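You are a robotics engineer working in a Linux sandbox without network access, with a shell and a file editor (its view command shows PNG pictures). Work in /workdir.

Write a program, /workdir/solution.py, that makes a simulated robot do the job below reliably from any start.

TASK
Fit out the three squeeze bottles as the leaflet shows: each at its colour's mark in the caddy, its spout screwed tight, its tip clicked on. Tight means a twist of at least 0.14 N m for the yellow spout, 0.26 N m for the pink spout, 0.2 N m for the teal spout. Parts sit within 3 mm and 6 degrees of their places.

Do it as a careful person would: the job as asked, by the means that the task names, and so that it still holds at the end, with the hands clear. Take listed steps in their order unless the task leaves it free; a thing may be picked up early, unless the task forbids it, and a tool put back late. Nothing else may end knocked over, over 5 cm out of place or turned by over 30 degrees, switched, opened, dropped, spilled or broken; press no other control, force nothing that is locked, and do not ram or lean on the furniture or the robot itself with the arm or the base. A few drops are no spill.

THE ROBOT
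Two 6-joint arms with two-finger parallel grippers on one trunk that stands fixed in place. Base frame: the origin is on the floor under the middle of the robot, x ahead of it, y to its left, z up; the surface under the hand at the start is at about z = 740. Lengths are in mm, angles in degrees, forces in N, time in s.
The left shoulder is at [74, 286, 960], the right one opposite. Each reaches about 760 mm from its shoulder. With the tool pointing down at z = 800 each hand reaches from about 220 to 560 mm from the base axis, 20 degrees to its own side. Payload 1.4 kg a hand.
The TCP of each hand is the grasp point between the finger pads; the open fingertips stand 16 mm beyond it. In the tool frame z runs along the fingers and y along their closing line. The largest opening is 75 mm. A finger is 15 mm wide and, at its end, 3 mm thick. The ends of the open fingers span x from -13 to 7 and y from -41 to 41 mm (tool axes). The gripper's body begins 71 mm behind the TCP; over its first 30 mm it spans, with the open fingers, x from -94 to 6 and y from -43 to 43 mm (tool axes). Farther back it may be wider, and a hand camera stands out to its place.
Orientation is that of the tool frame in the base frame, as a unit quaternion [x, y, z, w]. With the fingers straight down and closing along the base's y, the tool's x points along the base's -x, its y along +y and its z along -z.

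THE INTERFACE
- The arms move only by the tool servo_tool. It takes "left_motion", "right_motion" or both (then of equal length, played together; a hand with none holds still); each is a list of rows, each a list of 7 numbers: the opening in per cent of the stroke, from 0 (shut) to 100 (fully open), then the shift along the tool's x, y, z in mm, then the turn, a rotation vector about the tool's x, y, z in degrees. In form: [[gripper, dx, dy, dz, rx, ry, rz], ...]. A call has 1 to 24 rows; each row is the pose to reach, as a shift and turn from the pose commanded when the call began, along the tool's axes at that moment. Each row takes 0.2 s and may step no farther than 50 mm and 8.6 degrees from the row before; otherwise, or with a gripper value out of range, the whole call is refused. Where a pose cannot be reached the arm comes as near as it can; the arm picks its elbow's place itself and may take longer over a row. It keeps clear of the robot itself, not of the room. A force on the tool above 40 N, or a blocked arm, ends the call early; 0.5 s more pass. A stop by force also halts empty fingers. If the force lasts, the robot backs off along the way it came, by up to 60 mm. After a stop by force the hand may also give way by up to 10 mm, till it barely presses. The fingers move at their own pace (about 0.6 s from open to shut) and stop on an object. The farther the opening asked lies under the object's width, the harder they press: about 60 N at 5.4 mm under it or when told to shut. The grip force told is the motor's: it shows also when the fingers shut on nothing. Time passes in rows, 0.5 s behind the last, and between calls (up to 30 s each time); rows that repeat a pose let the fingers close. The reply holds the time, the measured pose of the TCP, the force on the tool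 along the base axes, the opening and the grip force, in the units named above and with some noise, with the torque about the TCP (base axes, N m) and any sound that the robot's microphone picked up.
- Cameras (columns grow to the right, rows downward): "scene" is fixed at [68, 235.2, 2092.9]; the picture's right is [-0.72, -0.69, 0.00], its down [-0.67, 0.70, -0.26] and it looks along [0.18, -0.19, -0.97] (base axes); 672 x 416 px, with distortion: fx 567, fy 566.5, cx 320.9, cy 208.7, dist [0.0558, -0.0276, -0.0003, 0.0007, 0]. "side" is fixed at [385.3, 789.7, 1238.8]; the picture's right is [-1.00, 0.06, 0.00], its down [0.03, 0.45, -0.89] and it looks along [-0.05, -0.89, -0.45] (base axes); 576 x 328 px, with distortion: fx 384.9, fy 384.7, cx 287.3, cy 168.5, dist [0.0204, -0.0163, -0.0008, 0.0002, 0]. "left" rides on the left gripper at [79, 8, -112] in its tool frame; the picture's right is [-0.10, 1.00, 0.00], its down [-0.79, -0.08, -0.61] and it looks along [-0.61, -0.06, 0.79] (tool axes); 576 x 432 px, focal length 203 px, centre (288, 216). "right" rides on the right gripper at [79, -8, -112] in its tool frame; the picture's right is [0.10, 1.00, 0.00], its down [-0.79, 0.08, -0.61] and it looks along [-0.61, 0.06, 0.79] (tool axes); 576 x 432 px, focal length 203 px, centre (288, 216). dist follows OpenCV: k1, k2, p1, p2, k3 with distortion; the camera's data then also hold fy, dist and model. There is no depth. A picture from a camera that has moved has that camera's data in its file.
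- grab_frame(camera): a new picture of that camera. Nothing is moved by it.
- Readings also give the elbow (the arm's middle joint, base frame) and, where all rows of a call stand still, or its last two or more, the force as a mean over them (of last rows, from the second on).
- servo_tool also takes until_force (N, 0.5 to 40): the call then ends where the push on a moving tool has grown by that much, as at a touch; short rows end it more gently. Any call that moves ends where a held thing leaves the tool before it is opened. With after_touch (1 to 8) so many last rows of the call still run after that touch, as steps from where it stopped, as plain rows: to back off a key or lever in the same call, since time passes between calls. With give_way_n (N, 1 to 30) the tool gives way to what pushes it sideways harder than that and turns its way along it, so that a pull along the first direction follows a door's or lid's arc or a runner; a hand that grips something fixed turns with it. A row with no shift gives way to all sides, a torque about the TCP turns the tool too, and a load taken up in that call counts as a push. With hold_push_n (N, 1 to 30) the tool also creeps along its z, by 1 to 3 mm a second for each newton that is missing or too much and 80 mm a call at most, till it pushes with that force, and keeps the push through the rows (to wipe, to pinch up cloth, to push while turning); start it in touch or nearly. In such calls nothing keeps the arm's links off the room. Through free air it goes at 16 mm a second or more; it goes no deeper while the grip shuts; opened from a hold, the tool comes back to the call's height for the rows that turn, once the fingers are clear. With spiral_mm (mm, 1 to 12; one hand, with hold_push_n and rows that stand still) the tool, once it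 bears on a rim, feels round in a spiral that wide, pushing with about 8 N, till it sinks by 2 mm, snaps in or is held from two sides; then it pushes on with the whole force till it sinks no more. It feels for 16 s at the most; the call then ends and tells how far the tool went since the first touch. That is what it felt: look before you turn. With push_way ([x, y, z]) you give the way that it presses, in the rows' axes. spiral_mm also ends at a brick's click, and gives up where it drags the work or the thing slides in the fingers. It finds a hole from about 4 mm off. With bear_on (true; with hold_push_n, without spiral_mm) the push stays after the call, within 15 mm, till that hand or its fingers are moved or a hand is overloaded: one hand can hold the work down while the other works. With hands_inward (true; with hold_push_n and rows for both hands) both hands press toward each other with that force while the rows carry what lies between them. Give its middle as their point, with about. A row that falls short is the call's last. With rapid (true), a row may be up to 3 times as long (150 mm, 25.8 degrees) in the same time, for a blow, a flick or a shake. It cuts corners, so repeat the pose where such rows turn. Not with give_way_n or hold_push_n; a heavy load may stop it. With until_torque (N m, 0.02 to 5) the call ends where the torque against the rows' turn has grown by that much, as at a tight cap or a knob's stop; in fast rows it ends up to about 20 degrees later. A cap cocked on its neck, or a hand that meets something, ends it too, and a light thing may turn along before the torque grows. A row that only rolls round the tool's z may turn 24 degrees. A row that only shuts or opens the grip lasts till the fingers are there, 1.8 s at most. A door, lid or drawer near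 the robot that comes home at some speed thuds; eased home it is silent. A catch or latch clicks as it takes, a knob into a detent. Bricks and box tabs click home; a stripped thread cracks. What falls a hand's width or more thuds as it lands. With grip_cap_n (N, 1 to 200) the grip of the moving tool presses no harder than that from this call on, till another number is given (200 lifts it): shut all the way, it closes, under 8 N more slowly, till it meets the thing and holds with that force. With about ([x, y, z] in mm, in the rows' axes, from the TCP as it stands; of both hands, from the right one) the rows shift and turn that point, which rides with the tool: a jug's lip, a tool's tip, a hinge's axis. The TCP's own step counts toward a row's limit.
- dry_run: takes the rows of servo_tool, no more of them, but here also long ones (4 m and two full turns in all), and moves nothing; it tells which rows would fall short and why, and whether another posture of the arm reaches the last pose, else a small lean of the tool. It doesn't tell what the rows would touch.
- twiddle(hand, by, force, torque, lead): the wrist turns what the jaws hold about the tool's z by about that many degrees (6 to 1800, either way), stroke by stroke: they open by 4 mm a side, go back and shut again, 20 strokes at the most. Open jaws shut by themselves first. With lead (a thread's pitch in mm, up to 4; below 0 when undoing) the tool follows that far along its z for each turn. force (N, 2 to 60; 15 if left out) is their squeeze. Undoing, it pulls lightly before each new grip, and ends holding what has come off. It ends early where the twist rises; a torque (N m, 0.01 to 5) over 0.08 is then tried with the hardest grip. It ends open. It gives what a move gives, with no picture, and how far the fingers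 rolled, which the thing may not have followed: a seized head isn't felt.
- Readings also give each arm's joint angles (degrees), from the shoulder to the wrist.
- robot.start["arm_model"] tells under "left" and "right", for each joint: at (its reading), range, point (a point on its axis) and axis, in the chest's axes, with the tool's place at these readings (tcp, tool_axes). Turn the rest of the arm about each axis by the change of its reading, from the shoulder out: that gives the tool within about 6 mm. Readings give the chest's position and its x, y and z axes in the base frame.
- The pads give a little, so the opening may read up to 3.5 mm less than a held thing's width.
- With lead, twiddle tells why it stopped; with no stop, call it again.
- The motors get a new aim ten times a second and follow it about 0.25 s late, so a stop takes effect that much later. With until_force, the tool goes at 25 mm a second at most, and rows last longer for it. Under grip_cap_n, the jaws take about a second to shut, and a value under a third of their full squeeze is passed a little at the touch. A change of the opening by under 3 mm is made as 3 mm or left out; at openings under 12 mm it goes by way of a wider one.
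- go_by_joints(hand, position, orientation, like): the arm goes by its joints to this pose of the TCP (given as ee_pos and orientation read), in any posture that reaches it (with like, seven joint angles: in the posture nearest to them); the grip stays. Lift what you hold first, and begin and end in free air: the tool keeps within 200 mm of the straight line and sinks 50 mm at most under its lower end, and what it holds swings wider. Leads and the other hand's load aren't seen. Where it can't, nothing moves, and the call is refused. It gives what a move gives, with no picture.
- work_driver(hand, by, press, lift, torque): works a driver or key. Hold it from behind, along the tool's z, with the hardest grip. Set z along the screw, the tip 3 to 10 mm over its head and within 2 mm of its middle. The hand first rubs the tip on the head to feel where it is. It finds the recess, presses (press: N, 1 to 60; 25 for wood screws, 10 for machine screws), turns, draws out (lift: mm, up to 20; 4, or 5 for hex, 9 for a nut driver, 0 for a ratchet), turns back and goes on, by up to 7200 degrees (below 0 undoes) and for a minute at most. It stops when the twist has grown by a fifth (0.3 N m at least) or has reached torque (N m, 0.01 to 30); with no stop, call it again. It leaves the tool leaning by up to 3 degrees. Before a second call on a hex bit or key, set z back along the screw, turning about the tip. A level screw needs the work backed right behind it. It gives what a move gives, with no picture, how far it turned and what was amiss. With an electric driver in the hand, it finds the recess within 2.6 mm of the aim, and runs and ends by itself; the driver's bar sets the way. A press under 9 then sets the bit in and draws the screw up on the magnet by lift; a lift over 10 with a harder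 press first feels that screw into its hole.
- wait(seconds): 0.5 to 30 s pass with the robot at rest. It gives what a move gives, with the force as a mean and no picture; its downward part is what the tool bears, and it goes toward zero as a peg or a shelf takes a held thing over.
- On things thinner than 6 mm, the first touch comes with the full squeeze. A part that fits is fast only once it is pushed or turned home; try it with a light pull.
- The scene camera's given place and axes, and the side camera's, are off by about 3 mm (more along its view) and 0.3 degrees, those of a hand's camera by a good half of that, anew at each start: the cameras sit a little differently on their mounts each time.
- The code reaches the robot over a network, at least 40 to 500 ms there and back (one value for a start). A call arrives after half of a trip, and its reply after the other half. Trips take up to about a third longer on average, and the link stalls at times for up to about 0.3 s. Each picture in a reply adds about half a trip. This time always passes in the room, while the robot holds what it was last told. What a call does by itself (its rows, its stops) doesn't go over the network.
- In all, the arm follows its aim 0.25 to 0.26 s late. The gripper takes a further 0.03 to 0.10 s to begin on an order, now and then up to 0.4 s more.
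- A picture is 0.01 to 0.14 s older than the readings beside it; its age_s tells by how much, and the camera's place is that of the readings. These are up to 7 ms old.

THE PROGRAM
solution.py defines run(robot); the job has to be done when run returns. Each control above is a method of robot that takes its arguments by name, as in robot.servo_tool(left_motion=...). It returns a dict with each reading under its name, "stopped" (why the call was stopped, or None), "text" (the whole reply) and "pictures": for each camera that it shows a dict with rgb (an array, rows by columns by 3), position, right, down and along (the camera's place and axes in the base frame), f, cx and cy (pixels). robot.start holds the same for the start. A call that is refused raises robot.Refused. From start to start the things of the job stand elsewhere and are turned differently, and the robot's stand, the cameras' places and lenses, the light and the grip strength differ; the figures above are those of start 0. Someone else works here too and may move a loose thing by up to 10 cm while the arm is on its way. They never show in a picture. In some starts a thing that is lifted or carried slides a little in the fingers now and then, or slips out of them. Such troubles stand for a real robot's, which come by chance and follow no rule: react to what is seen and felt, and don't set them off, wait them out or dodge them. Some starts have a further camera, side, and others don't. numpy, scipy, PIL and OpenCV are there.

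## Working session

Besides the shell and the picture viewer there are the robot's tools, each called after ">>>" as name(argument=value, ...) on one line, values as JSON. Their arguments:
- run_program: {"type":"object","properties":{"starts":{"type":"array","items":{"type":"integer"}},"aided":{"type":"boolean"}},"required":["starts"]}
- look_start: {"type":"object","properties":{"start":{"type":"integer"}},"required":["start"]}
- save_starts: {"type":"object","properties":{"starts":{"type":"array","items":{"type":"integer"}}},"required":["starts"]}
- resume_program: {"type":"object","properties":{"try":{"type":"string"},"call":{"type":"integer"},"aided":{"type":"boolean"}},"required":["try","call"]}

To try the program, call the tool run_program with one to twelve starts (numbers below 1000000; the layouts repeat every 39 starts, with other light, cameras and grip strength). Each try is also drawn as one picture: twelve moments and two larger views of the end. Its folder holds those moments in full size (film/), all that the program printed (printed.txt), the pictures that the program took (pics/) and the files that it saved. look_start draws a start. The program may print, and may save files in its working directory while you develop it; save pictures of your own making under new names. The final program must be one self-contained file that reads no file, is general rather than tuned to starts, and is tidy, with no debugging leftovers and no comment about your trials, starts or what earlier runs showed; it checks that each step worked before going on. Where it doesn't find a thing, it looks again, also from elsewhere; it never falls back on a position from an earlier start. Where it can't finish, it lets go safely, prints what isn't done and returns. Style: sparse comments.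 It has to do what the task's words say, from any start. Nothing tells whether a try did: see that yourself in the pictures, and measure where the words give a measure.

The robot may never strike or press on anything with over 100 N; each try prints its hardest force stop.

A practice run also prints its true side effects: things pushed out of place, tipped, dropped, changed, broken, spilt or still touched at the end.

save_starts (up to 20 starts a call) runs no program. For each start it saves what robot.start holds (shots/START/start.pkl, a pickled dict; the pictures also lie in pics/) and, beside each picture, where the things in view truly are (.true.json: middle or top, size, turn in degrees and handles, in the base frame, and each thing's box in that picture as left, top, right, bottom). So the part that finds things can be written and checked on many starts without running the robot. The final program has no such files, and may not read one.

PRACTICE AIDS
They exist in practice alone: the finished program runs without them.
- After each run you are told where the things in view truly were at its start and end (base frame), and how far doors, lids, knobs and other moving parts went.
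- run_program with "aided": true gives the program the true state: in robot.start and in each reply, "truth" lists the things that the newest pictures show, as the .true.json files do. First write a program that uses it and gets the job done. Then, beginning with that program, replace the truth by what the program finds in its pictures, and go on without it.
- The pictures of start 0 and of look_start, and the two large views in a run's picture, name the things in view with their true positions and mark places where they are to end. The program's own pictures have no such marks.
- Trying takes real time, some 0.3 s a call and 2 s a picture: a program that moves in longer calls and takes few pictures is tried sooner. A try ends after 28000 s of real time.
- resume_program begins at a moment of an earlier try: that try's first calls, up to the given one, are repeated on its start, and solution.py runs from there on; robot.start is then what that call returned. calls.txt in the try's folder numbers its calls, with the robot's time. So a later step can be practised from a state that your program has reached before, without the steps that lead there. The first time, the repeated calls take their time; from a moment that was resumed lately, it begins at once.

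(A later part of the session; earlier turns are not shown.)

```bash
cd /workdir/dev; cat src/a*.py src/b*.py src/c*.py
```

```text
"""Fits out three squeeze bottles: bottles into the caddy, spouts screwed on, tips clicked on."""
import collections
import copy
import functools
import itertools

import cv2
import numpy as np
from scipy.spatial.transform import Rotation

rad, norm = np.radians, np.linalg.norm

# ---------------------------------------------------------------- geometry

UP = np.array([0.0, 0.0, 1.0])
DOWN = np.diag([-1.0, 1.0, -1.0])


def unit(v):
    return v / norm(v)


def cross(a, b):
    return a[..., [1, 2, 0]] * b[..., [2, 0, 1]] - a[..., [2, 0, 1]] * b[..., [1, 2, 0]]


def rot(v):
    t = norm(v)
    if t < 1e-12:
        return np.eye(3)
    k = np.array([[0, -v[2], v[1]], [v[2], 0, -v[0]], [-v[1], v[0], 0]]) / t
    return np.eye(3) + np.sin(t) * k + (1 - np.cos(t)) * k @ k


def rotvec(R):
    return Rotation.from_matrix(R).as_rotvec()


def rx(a):
    c, s = np.cos(a), np.sin(a)
    return np.array([[1, 0, 0], [0, c, -s], [0, s, c]])


def ry(a):
    c, s = np.cos(a), np.sin(a)
    return np.array([[c, 0, s], [0, 1, 0], [-s, 0, c]])


def rz(a):
    c, s = np.cos(a), np.sin(a)
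    return np.array([[c, -s, 0], [s, c, 0], [0, 0, 1]])


def pose(R, p):
    T = np.eye(4)
    T[:3, :3], T[:3, 3] = R, p
    return T


def inv(T):
    return pose(T[:3, :3].T, -T[:3, :3].T @ T[:3, 3])


def apply(T, P):
    return np.asarray(P, float) @ T[:3, :3].T + T[:3, 3]


def local(T, P):
    return (P - T[:3, 3]) @ T[:3, :3]


def shifted(T, d):
    return pose(T[:3, :3], T[:3, 3] + d)


def lifted(T, mm):
    return shifted(T, UP * mm)


def backed(T, mm):
    return shifted(T, -mm * T[:3, 2])


def bearing(v):
    return np.degrees(np.arctan2(v[1], v[0]))


def angle(u, v):
    return np.degrees(np.arccos(np.clip(u @ v, -1, 1)))


def direction(tilt, heading):
    return rz(rad(heading)) @ ry(rad(tilt)) @ UP


def frame(axis):
    """Axes with z along axis and y level."""
    return rz(np.arctan2(axis[1], axis[0])) @ ry(np.arccos(np.clip(axis[2], -1, 1)))


def attitude(heading, lean=0.0):
    """Tool axes: the camera stands behind the heading and sinks with a positive lean."""
    return rz(rad(heading)) @ ry(-rad(lean)) @ DOWN


def circle(n):
    t = np.arange(n) * 2 * np.pi / n
    return np.c_[np.cos(t), np.sin(t), np.zeros(n)]


def rectangle(a, b, z=0.0):
    return np.array([[a, -b, z], [a, b, z], [-a, b, z], [-a, -b, z]], float)


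def grid(*axes):
    return np.stack(np.meshgrid(*axes, indexing='ij'), -1).reshape(-1, len(axes)).astype(float)


def box_points(low, high, step):
    P = grid(*[np.linspace(a, b, int((b - a) / step) + 2) for a, b in zip(low, high)])
    return P[((P == low) | (P == high)).any(1)]


def box_distance(P, T, half):
    q = np.abs(T[:3, :3].T @ P.T - (T[:3, 3] @ T[:3, :3])[:, None]) - half[:, None]
    return np.sqrt((np.maximum(q, 0) ** 2).sum(0)) + np.minimum(q.max(0), 0)


def pierced(start, ends, low, high):
    """Which of the lines from start to the ends run into one of the boxes."""
    with np.errstate(divide='ignore', invalid='ignore'):
        a, b = (low[:, None] - start) / (ends - start), (high[:, None] - start) / (ends - start)
    entry = np.minimum(a, b).max(2)
    return ((entry < np.maximum(a, b).min(2)) & (entry > 0) & (entry < 1)).any(0)


def distances(A, B):
    """From each point of A to each point of B."""
    return np.sqrt(np.abs((A * A) @ np.ones((3, 1)) + (B * B) @ np.ones(3) - 2 * A @ B.T))


# ---------------------------------------------------------------- arm kinematics

SIDE = {'left': 1.0, 'right': -1.0}
UPPER_ARM, FOREARM, WRIST_DROP = 264.0, np.array([245.0, 0.0, 60.0]), 74.0
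TCP_FROM_KNUCKLE = np.array([44.0, 0.0, 166.3])
LOW = rad([-148, -88, -88, -178, -88, -118])
HIGH = rad([148, 118, 85, -2, 88, 118])


def arm_base(hand):
    return np.array([60.0, 300.0 * SIDE[hand], 960.0])


def chain(hand, a):
    """A point on each joint's axis, those axes and the tool's pose, for the joint angles a."""
    R1 = rz(a[0])
    R4 = R1 @ ry(a[1] + a[2] + a[3])
    R5 = R4 @ rx(a[4])
    R = R5 @ rz(a[5]) @ DOWN
    base = arm_base(hand)
    shoulder = base + 20 * R1[:, 0]
    elbow = shoulder + UPPER_ARM * (R1 @ ry(a[1]))[:, 2]
    wrist = elbow + R1 @ ry(a[1] + a[2]) @ FOREARM
    knuckle = wrist - WRIST_DROP * R4[:, 2]
    return (np.array([base, shoulder, elbow, wrist, knuckle, knuckle]),
            np.array([UP, R1[:, 1], R1[:, 1], R1[:, 1], R4[:, 0], R5[:, 2]]),
            pose(R, knuckle + R @ TCP_FROM_KNUCKLE))


def fk(hand, a):
    return chain(hand, a)[2]


def jacobian(hand, a, point):
    origins, axes, _ = chain(hand, a)
    return np.vstack([cross(axes, point - origins).T, axes.T])


def ik(hand, T):
    """Elbow-up joint angles for a tool pose; None where it is too far or too near."""
    w = T[:3, 3] - T[:3, :3] @ TCP_FROM_KNUCKLE - arm_base(hand)
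    yaw = np.arctan2(w[1], w[0])
    M = rz(-yaw) @ T[:3, :3] @ DOWN
    pitch = np.arctan2(M[0, 2], M[2, 2])
    r = np.hypot(w[0], w[1]) - 20 + WRIST_DROP * np.sin(pitch)
    z = w[2] + WRIST_DROP * np.cos(pitch)
    d, fore = np.hypot(r, z), norm(FOREARM)
    if not 60 < d < UPPER_ARM + fore - 0.5:
        return None
    upper = np.arctan2(r, z) - np.arccos((UPPER_ARM ** 2 + d * d - fore ** 2) / (2 * UPPER_ARM * d))
    lower = np.arctan2(FOREARM[2], FOREARM[0]) - np.arctan2(z - UPPER_ARM * np.cos(upper), r - UPPER_ARM * np.sin(upper))
    return np.array([yaw, upper, lower - upper, pitch - lower,
                     np.arcsin(np.clip(-M[1, 2], -1, 1)), np.arctan2(M[1, 0], M[1, 1])])


def leeway(a):
    """Degrees left to the nearest joint limit or to the stretched elbow."""
    if a is None:
        return -90.0
    return np.degrees(min((a - LOW).min(), (HIGH - a).min(), a[2] + rad(62)))



# ---------------------------------------------------------------- shapes of the things

TABLE, BOARD_TOP = 740.0, 749.0
SAFE_STRIP = 165.0  # how far before the board's middle things are safely on the table
BOARD_HALF = np.array([280.0, 100.0, 4.5])
CADDY_HALF = np.array([100.0, 36.0, 18.0])
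HOLE_RADIUS, HOLE_DEPTH = 22.5, 28.0
HOLES = {'pink': 0.0, 'yellow': -62.0, 'teal': 62.0}
TWIST = {'pink': 0.26, 'yellow': 0.14, 'teal': 0.2}
SHEET, SHEET_HALF = pose(rx(rad(61.1)), [0, 63, 132.5]), np.array([210.0, 151.0, 2.0])
STAND, STAND_HALF = pose(np.eye(3), [-138, 0, 770]), np.array([316.0, 441.0, 96.0])
TRUNK, TRUNK_HALF = pose(np.eye(3), [0, 0, 1100]), np.array([70.0, 200.0, 250.0])
LABEL, SPOUT_BORE = (40.3, 69.8), 14.0


class Shape:
    """A solid of revolution, as convex sections of (height, radius), with the tilts at which it can rest."""

    def __init__(self, name, sections, rests, coloured=None):
        self.name, self.rests = name, rests
        self.sections = [np.array(s, float) for s in sections]
        self.length = self.sections[-1][-1, 0]
        self.radius = self.sections[0][:, 1].max()
        self.span = np.hypot(self.length / 2, self.radius)
        self.rings = [self.surface(s, 40) for s in self.sections]
        self.coloured = [self.surface(s, 16) for s in coloured or sections]
        heights = [np.linspace(s[0, 0], s[-1, 0], int(np.ptp(s[:, 0]) / 9) + 2) for s in self.sections]
        self.cloud = np.vstack([self.surface(zip(h, np.interp(h, *s.T)), 16) for h, s in zip(heights, self.sections)])

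    @staticmethod
    def surface(profile, n):
        return np.vstack([circle(n) * r + UP * h for h, r in profile])

    def radius_at(self, h):
        return max(np.interp(h, *s.T, left=0, right=0) for s in self.sections)

    def distance(self, P):
        r, h = np.hypot(P[:, 0], P[:, 1]), P[:, 2]
        pairs = [(r - np.interp(h, *s.T), np.maximum(s[0, 0] - h, h - s[-1, 0])) for s in self.sections]
        return np.min([np.hypot(np.maximum(a, 0), np.maximum(b, 0)) + np.minimum(np.maximum(a, b), 0)
                       for a, b in pairs], 0)


BOTTLE = Shape('bottle', [[(0, 19.5), (2, 21.4), (78, 21.4), (83, 19.8), (88, 16), (90.5, 13)], [(90.5, 12.6), (103, 12.6), (105, 13.1)]], (0, 90, 180),
               coloured=[[(LABEL[0], 21.4), (LABEL[1], 21.4)]])
SPOUT = Shape('spout', [[(0, 15.8), (15, 15.9), (15.9, 15.3)], [(15.9, 6.7), (30, 5.8)], [(30, 2.8), (37, 2.8), (42, 1.5)]], (0, 90, 118))
TIP = Shape('tip', [[(0, 6.2), (17, 6.2), (18.9, 4.5)]], (0, 90, 180))


class Caddy:
    """The caddy's shape about its middle."""

    name = 'caddy'
    cloud = box_points(-CADDY_HALF, CADDY_HALF, 16)

    @staticmethod
    def distance(P):
        radial = np.hypot(np.minimum(np.abs(P[:, 0]), np.abs(np.abs(P[:, 0]) - HOLES['teal'])), P[:, 1])
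        hollow = np.minimum(HOLE_RADIUS - radial, P[:, 2] - CADDY_HALF[2] + HOLE_DEPTH)
        return np.maximum(box_distance(P, np.eye(4), CADDY_HALF), hollow)


# The fingers, as rows of (z, rear edge x, thickness); their front edge is straight.
FINGER = np.array([(15.5, -3, 2.5), (12, -6, 3.5), (5, -13, 4.3), (-10, -27, 7.3), (-25, -42, 12.6),
                   (-40, -63, 19), (-46, -78, 21.4), (-51, -92, 24), (-62, -92, 24)])
FINGER_FRONT = 6.5
PAD = ((-7.5, 0, 0), (7.5, 3, 16))
FINGERTIP_ALLOWANCE = 3.5
HAND_BOXES = [((-94, -45, -88), (7, 45, -62)), ((-75, -31, -200), (-13, 31, -88))]


def finger_points(heights, step):
    """Points on the finger of the tool's +y side, with the jaws shut."""
    rows = []
    for z in heights:
        rear, thick = (np.interp(-z, -FINGER[:, 0], FINGER[:, i]) for i in (1, 2))
        rows.append(grid(np.linspace(rear, FINGER_FRONT, int((FINGER_FRONT - rear) / step) + 2), [0, thick], [z]))
    return np.vstack(rows)


def both_fingers(P, opening):
    P = P + [0, opening / 2, 0]
    return [P, P * [1, -1, 1]]


FINGER_CLOUD = np.vstack([box_points(*PAD, 6), finger_points([5, 0], 7), finger_points([-7, -15, -24, -33, -42, -51, -62], 14)])
FINGER_PIECES = [finger_points(z, 200) for z in ([15.5, 12, 5, -10], [-10, -25, -40], [-40, -51, -62])]
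HAND_CLOUD = {hand: np.vstack([box_points(*b, 22) for b in HAND_BOXES]
                              + [box_points((72, 8 * s - 13, -136), (98, 8 * s + 13, -109), 14),
                                 box_points((-13, 8 * s - 12, -140), (72, 8 * s + 12, -118), 25)])
              for hand, s in SIDE.items()}


def hand_points(hand, opening):
    return np.concatenate(both_fingers(FINGER_CLOUD, opening) + [HAND_CLOUD[hand]])


def hand_boxes(opening):
    """The low and the high corners of boxes that cover the hand's body, its camera and the finger of the +y side."""
    boxes = HAND_BOXES + [((-13, -21, -140), (98, 21, -109))]
    boxes += [((rear, opening / 2, z), (FINGER_FRONT, opening / 2 + thick, top))
              for top, (z, rear, thick) in zip(FINGER[:-1, 0], FINGER[1:])]
    return np.transpose(boxes, (1, 0, 2))


def hand_distance(P, opening):
    """Distance from the hand, for points in its tool's axes."""
    low, high = hand_boxes(opening).transpose(0, 2, 1)[..., None]
    Q = np.array([P[:, 0], np.abs(P[:, 1]), P[:, 2]])[:, None]
    q = np.maximum(low - Q, Q - high)
    return (np.sqrt((np.maximum(q, 0) ** 2).sum(0)) + np.minimum(q.max(0), 0)).min(0)


def hand_pieces(opening):
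    """Convex pieces that make up a hand."""
    return [side for piece in FINGER_PIECES for side in both_fingers(piece, opening)] + [box_points(*b, 20) for b in HAND_BOXES]


BALL_RADII = np.array([48.0] * 6 + [42.0] * 4 + [40.0, 42.0])


def arm_balls(hand, a):
    """Centres and radii of balls that cover the arm's links."""
    (_, shoulder, elbow, wrist, knuckle, _), axes, _ = chain(hand, a)
    steps = np.arange(5)[:, None]
    return np.concatenate([shoulder + (elbow - shoulder) * steps / 4, elbow + (wrist - elbow) * (steps + 1) / 5,
                           [knuckle, knuckle + 60 * axes[4]]]), BALL_RADII


class Part:
    def __init__(self, colour, shape):
        self.colour, self.shape = colour, shape
        self.moves, self.failed = 0, []
        self.forget()

    def forget(self):
        self.T = self.on_caddy = None
        self.ends_known = self.shape is not TIP
        self.turn, self.done = 0.0, False

    def __str__(self):
        return f'{self.colour} {self.shape.name}'.strip()

    def point(self, h):
        return self.T[:3, 3] + h * self.T[:3, 2]

    @property
    def middle(self):
        return self.point(self.shape.length / 2)

    @property
    def axis(self):
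        return self.T[:3, 2]

    @property
    def tilt(self):
        return angle(self.axis, UP)


# ---------------------------------------------------------------- pictures

RED, BLUE, GREY, TINT = np.array([[1, 0, 0], [0, 0, 1], [-1, 0, 1], [-1, 2, -1]], np.float32)
COLOUR = {'yellow': np.array([0.8, 0.59, 0.08]), 'pink': np.array([0.88, 0.2, 0.42]), 'teal': np.array([0.12, 0.66, 0.72])}


class Shot:
    """A hand camera's picture with the place that it was taken from."""

    def __init__(self, picture):
        self.rgb = cv2.GaussianBlur(picture['rgb'].astype(np.float32), (0, 0), 0.6)
        U, _, V = np.linalg.svd(np.array([picture['right'], picture['down'], picture['along']]).T)
        self.T = pose(U @ V, picture['position'])
        self.f, self.centre = picture['f'], np.array([picture['cx'], picture['cy']]) - 0.5
        self.size = np.array(self.rgb.shape[1::-1])
        self.covered = np.zeros(self.rgb.shape[:2], np.uint8)
        self.solids, self.boxes, self.masks, self.found = [], [], {}, {}
        self.faintest = np.clip(4 * np.median(np.abs((self.rgb[::4, 2::4] - self.rgb[::4, :-2:4]) @ TINT)), 3.5, 9)

    @property
    def eye(self):
        return self.T[:3, 3]

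    def project(self, P):
        c = local(self.T, P)
        return self.centre + self.f * c[..., :2] / np.maximum(c[..., 2:], 1.0)

    def ray(self, uv):
        return unit(self.T[:3, :3] @ np.r_[(uv - self.centre) / self.f, 1])

    def slope(self, P, normal):
        """Pixels that each point's image moves along its normal for a millimetre along each base axis."""
        c = local(self.T, P)
        return np.c_[normal, -(normal * c[:, :2]).sum(1) / c[:, 2]] * self.f / c[:, 2:] @ self.T[:3, :3].T

    def sample(self, uv, image=None):
        uv = np.atleast_2d(uv).astype(np.float32)
        flat = uv if uv.ndim == 3 else uv[:, None]
        values = cv2.remap(self.rgb if image is None else image, flat[..., 0], flat[..., 1], cv2.INTER_LINEAR,
                           borderMode=cv2.BORDER_REPLICATE)
        return values if uv.ndim == 3 else values[:, 0]

    def in_clear(self, uv):
        inside = ((uv > 1) & (uv < self.size - 2)).all(-1)
        at = np.clip(np.round(uv).astype(int), 0, self.size - 1)
        return inside & (self.covered[at[..., 1], at[..., 0]] == 0)

    def cover(self, pieces, rim):
        """Marks what the given convex pieces of the robot hide."""
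        mask = np.zeros_like(self.covered)
        for P in pieces:
            P = P[local(self.T, P)[:, 2] > 8]
            if len(P) > 2:
                cv2.fillConvexPoly(mask, cv2.convexHull(np.clip(self.project(P), -3000, 3000).round().astype(np.int32)), 1)
        self.covered |= cv2.dilate(mask, cv2.getStructuringElement(cv2.MORPH_ELLIPSE, (2 * rim + 1,) * 2))

    def belies(self, name):
        found, seen = self.found.get(name, (0, 0))
        return seen > 50 and found < 0.25 * seen

    def sees(self, P, but=(), rim=1.5):
        """Tells for each point whether it is in the picture, with neither robot nor known thing before it."""
        seen = self.in_clear(self.project(P)) & (local(self.T, P)[:, 2] > 20)
        for name, T, low, high in self.boxes:
            seen &= name in but or ~pierced(local(T, self.eye), local(T, P), low, high)
        for thing, T in self.solids:
            if thing in but or not seen.any():
                continue
            start, end = local(T, self.eye), local(T, P[seen])
            way = (end - start) / norm(end - start, axis=1, keepdims=True)
            middle, span = UP * thing.shape.length / 2, thing.shape.span
            along = way @ (middle - start)
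            near = norm(start + way * along[:, None] - middle, axis=1) < span + rim
            if near.any():
                steps = np.minimum(along[near, None] + np.linspace(-span, span, 15), norm(end - start, axis=1)[near, None])
                gaps = thing.shape.distance((start + way[near, None] * steps[..., None]).reshape(-1, 3))
                near[near] = gaps.reshape(-1, 15).min(1) < rim
                seen[seen] = ~near
        return seen

    def normals(self, P, along, outward):
        uv = self.project(P)
        t, out = self.project(P + 0.1 * along) - uv, self.project(P + 0.1 * outward) - uv
        n = np.c_[t[:, 1], -t[:, 0]] / (norm(t, axis=1, keepdims=True) + 1e-9)
        return n * np.sign((n * out).sum(1))[:, None]

    def edges(self, P, normal, weights, reach, least=12.0, shift=0.0):
        """Offsets along the normals to where the weighted colour falls off, and which of them were found."""
        if not len(P):
            return np.zeros(0), np.zeros(0, bool)
        steps = np.arange(-reach - 1.5, reach + 1.51, 0.5)
        uv = (self.project(P) + shift)[:, None] + steps[:, None] * normal[:, None]
        aside = normal[:, None, ::-1] * [0.9, -0.9]
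        values = (sum(self.sample(uv + k * aside) for k in (-1, 0, 1)) * np.reshape(weights, (-1, 1, 3))).sum(2) / 3
        drop, steps = values[:, :-4] - values[:, 4:], steps[2:-2]
        score = drop * self.in_clear(uv[:, 2:-2]) * np.exp(-0.5 * (steps / reach) ** 2)
        k, i = score[:, 1:-1].argmax(1) + 1, np.arange(len(P))
        before, peak, after = drop[i, k - 1], drop[i, k], drop[i, k + 1]
        offset = steps[k] + 0.25 * (before - after) / np.minimum(before - 2 * peak + after, -1e-6)
        return offset, (peak > least) & (score[i, k] > 0) & (peak >= before) & (peak >= after)

    def against(self, colour, uv):
        """Weights that bring out a colour and are blind to what lies at these pixels, in light or shade."""
        behind = self.sample(uv) + 10 if len(uv) else np.zeros((0, 3))
        behind /= norm(behind, axis=1, keepdims=True)
        weights = COLOUR[colour] - behind * (behind @ COLOUR[colour])[:, None]
        return weights * np.minimum(0.7 / (weights ** 2).sum(1, keepdims=True).clip(0.01), 2.45 / norm(weights, axis=1, keepdims=True).clip(0.1))

    def colour_mask(self, colour):
        if not self.masks:
            total = self.rgb.sum(2) + 30
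            tint, warmth = self.rgb @ TINT / total, self.rgb @ -GREY / total
            usable = (self.covered == 0) & (total > 85)
            tint -= np.median(tint[usable][::7])
            found = {'yellow': (tint > 0.065) & (warmth > 0.25), 'pink': tint < -0.28, 'teal': (tint > 0.075) & (warmth < -0.05)}
            self.masks = {name: (mask & usable).astype(np.uint8) for name, mask in found.items()}
        return self.masks[colour]


def trust(residual, scale):
    return 1 / (1 + (residual / scale) ** 2) ** 2


def polyline(corners, step):
    """Points along a level, anticlockwise outline, with their ways along it and out of it."""
    P, along = [], []
    for a, b in zip(corners, np.roll(corners, -1, 0)):
        n = max(int(norm(b - a) / step), 1)
        P.append(a + np.outer((np.arange(n) + 0.5) / n, b - a))
        along.append(np.tile(unit(b - a), (n, 1)))
    along = np.vstack(along)
    return np.vstack(P), along, cross(along, UP)


def outline(shot, shape, T):
    """Points of a part's outline in a picture, their outward normals there, and which lie on its coloured surface."""
    hulls = []
    for ring in shape.rings:
        P = apply(T, ring)
        uv = shot.project(P).astype(np.float32)
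        order = cv2.convexHull(uv, returnPoints=False)[:, 0]
        hulls.append((P[order], uv[order]))
    points, normals = [], []
    for k, (P, uv) in enumerate(hulls):
        side = np.roll(uv, -1, 0) - uv
        length = norm(side, axis=1) + 1e-6
        ends = np.cumsum(length)
        at = np.linspace(0, ends[-1], int(np.clip(ends[-1] / 1.5, 16, 140)), endpoint=False)
        i = np.searchsorted(ends, at, side='right')
        share = ((at - ends[i] + length[i]) / length[i])[:, None]
        Q, q = P[i] + share * (np.roll(P, -1, 0) - P)[i], uv[i] + share * side[i]
        free = np.ones(len(Q), bool)
        for _, other in hulls[:k] + hulls[k + 1:]:
            way = np.roll(other, -1, 0) - other
            out = np.c_[way[:, 1], -way[:, 0]] / (norm(way, axis=1, keepdims=True) + 1e-6)
            free &= (q @ out.T - (other * out).sum(1)).max(1) > 1
        points.append(Q[free])
        normals.append((np.c_[side[i, 1], -side[i, 0]] / length[i, None])[free])
    P, n = np.vstack(points), np.vstack(normals)
    if shape is not BOTTLE:
        return P, n, np.ones(len(P), bool)
    h = local(T, P)[:, 2]
    coloured = (h > LABEL[0]) & (h < LABEL[1])
    for height, sign in zip(LABEL, (-1, 1)):
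        radial = circle(60) @ T[:3, :3].T
        rim = apply(T, UP * height) + radial * BOTTLE.radius
        front = ((shot.eye - rim) * radial).sum(1) > 0.2 * norm(shot.eye - rim, axis=1)
        P = np.vstack([P, rim[front]])
        n = np.vstack([n, shot.normals(rim[front], cross(radial[front], T[:3, 2]), sign * T[:3, 2])])
        coloured = np.r_[coloured, np.ones(front.sum(), bool)]
    return P, n, coloured


def paint(shot, shape, T, corner, size):
    """The coloured surface of a part, as it would show in a window of the picture."""
    mask = np.zeros(size[::-1], np.uint8)
    for P in shape.coloured:
        uv = shot.project(apply(T, P)) - corner
        out = uv - uv.mean(0)
        uv = ((uv - 0.45 * out / (norm(out, axis=1, keepdims=True) + 1e-6)) * 8).round().astype(np.int32)
        cv2.fillConvexPoly(mask, cv2.convexHull(uv), 1, shift=3)
    h = local(T, shot.eye)[2]
    if shape is BOTTLE and not LABEL[0] < h < LABEL[1]:
        cv2.fillConvexPoly(mask, cv2.convexHull(uv[:16] if h < LABEL[0] else uv[16:]), 0, shift=3)
    return mask


def in_view(shot, part, P, n):
    """Which points of a part's outline are seen, and not against something of its own colour."""
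    seen = shot.sees(P, but=(part,))
    for other, T in shot.solids:
        if other is not part and other.colour == part.colour and local(shot.T, T[:3, 3])[2] > 60 and len(P):
            seen &= shot.sample(shot.project(P) + 2 * n, paint(shot, other.shape, T, 0, shot.size)) == 0
    return seen


def showing(shot, part, T):
    """The share of a part's outline that is in view, and how much of that borders on its colour."""
    if local(shot.T, T[:3, 3])[2] < 60:
        return 0.0, 1.0
    P, n, coloured = outline(shot, part.shape, T)
    seen = in_view(shot, part, P, n)
    inside = (shot.project(P) - 2 * n)[seen & coloured]
    if len(inside):
        inside = inside[shot.sample(inside, cv2.erode(paint(shot, part.shape, T, 0, shot.size), np.ones((3, 3)))) > 0]
    return seen.mean(), shot.sample(inside, shot.colour_mask(part.colour)).mean() if len(inside) > 8 else 1.0


def overlap(shot, part, T):
    """How well a part at T covers the patch of its colour there, from 0 to 1."""
    painted = paint(shot, part.shape, T, 0, shot.size)
    free = cv2.dilate(painted, np.ones((25, 25))) & (1 - shot.covered)
    for other, place in shot.solids:
        if other is not part and other.colour == part.colour and local(shot.T, place[:3, 3])[2] > 60:
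            free &= painted | 1 - cv2.dilate(paint(shot, other.shape, place, 0, shot.size), np.ones((3, 3)))
    mask = shot.colour_mask(part.colour)
    return (painted & mask & free).sum() / (((painted | mask) & free).sum() + 1)


def moved(T, twist, about):
    R = rot(twist[3:])
    return pose(R @ T[:3, :3], about + twist[:3] + R @ (T[:3, 3] - about))


def fit_part(part, T, shots, prior, reaches=(4, 2.5, 1.5, 1.5), doubt=0.7):
    """Moves a part's outline onto the edges in the pictures; gives its pose and the share of the outline found.

    Each picture may slip by as much as its camera's place is in doubt (mm)."""
    shape, count = part.shape, 6 + 2 * len(shots)
    slips, share = np.zeros(count - 6), 0.0
    stiffness = np.repeat([(norm(shot.eye - T[:3, 3]) / shot.f / d) ** 2
                           for shot, d in zip(shots, np.broadcast_to(doubt, len(shots)))], 2)
    for reach in reaches:
        middle = apply(T, UP * shape.length / 2)
        rows, offsets, weights, tried = [], [], [], 0.0
        for i, shot in enumerate(shots):
            P, n, coloured = outline(shot, shape, T)
            seen = in_view(shot, part, P, n)
            P, n, coloured = P[seen], n[seen], coloured[seen]
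            slip = slips[2 * i:2 * i + 2]
            contrast = shot.against(part.colour, shot.project(P) + slip + (reach + 1) * n)
            offset, ok = shot.edges(P, n, np.where(coloured[:, None], contrast, BLUE), reach, shot.faintest, slip)
            g, weight = shot.slope(P[ok], n[ok]), np.where(coloured, 2.0, 0.7)
            J = np.zeros((len(g), count))
            J[:, :6], J[:, 6 + 2 * i:8 + 2 * i] = np.c_[g, cross(P[ok] - middle, g)], n[ok]
            rows.append(J)
            offsets.append(offset[ok])
            weights.append(weight[ok])
            tried += weight.sum()
        J, offset, weight = np.vstack(rows), np.concatenate(offsets), np.concatenate(weights)
        base = prior(T)
        K = np.zeros((len(base), count))
        for j, nudge in enumerate(np.diag([0.01] * 3 + [0.001] * 3)):
            K[:, j] = (prior(moved(T, nudge, middle)) - base) / nudge[j]
        held_back = K.T @ K + np.diag(np.r_[[0.01] * 3, [10.0] * 3, stiffness])
        pull, step = K.T @ base + np.r_[np.zeros(6), stiffness * slips], np.zeros(count)
        for scale in (reach, reach / 2, reach / 2):
            w = weight * trust(J @ step - offset, scale)
            step = np.linalg.solve(J.T @ (J * w[:, None]) + held_back, J.T @ (w * offset) - pull)
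        share = weight @ np.exp(-0.5 * ((J @ step - offset) / 0.7) ** 2) / max(tried, 24)
        step[3:6] -= T[:3, 2] * (step[3:6] @ T[:3, 2])
        T, slips = moved(T, step[:6], middle), slips + step[6:]
    return T, share


def calibrate_mount(shot, opening):
    """The camera's place on the hand, from the fingers' outline in a picture whose pose is given in tool axes."""
    z = np.arange(13.0, -46, -1.0)
    edge = np.c_[np.full(len(z), FINGER_FRONT), np.interp(-z, -FINGER[:, 0], FINGER[:, 2]), z]
    P = np.vstack(both_fingers(edge, opening))
    along = np.vstack([np.gradient(side, axis=0) for side in both_fingers(edge, opening)])
    outward = np.sign(P * [0, 1, 0])
    ends = np.vstack(both_fingers(grid([FINGER_FRONT], [0.6, 1.0, 1.4, 1.8], [FINGER[0, 0] - 0.5]), opening))
    rail = grid([FINGER_FRONT], np.sign(shot.eye[1]) * np.arange(5, 26, 2), [-64])
    P = np.vstack([P, ends, rail])
    along = np.vstack([along, np.tile([0, 1.0, 0], (len(ends) + len(rail), 1))])
    outward = np.vstack([outward, np.tile(UP, (len(ends) + len(rail), 1))])
    given = shot.eye.copy()
    for reach in (10, 7, 4, 3, 2, 2):
        n = shot.normals(P, along, outward)
        offset, ok = shot.edges(P, n, -RED, reach, 8.0)
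        J, shift = -shot.slope(P[ok], n[ok]), np.zeros(3)
        for scale in (reach, reach / 2):
            w = trust(J @ shift - offset[ok], scale)
            shift = np.linalg.solve(J.T @ (J * w[:, None]) + np.eye(3) / 3, J.T @ (w * offset[ok]) + (given - shot.eye) / 3)
        shot.T = shifted(shot.T, shift)
    return shot.T
```

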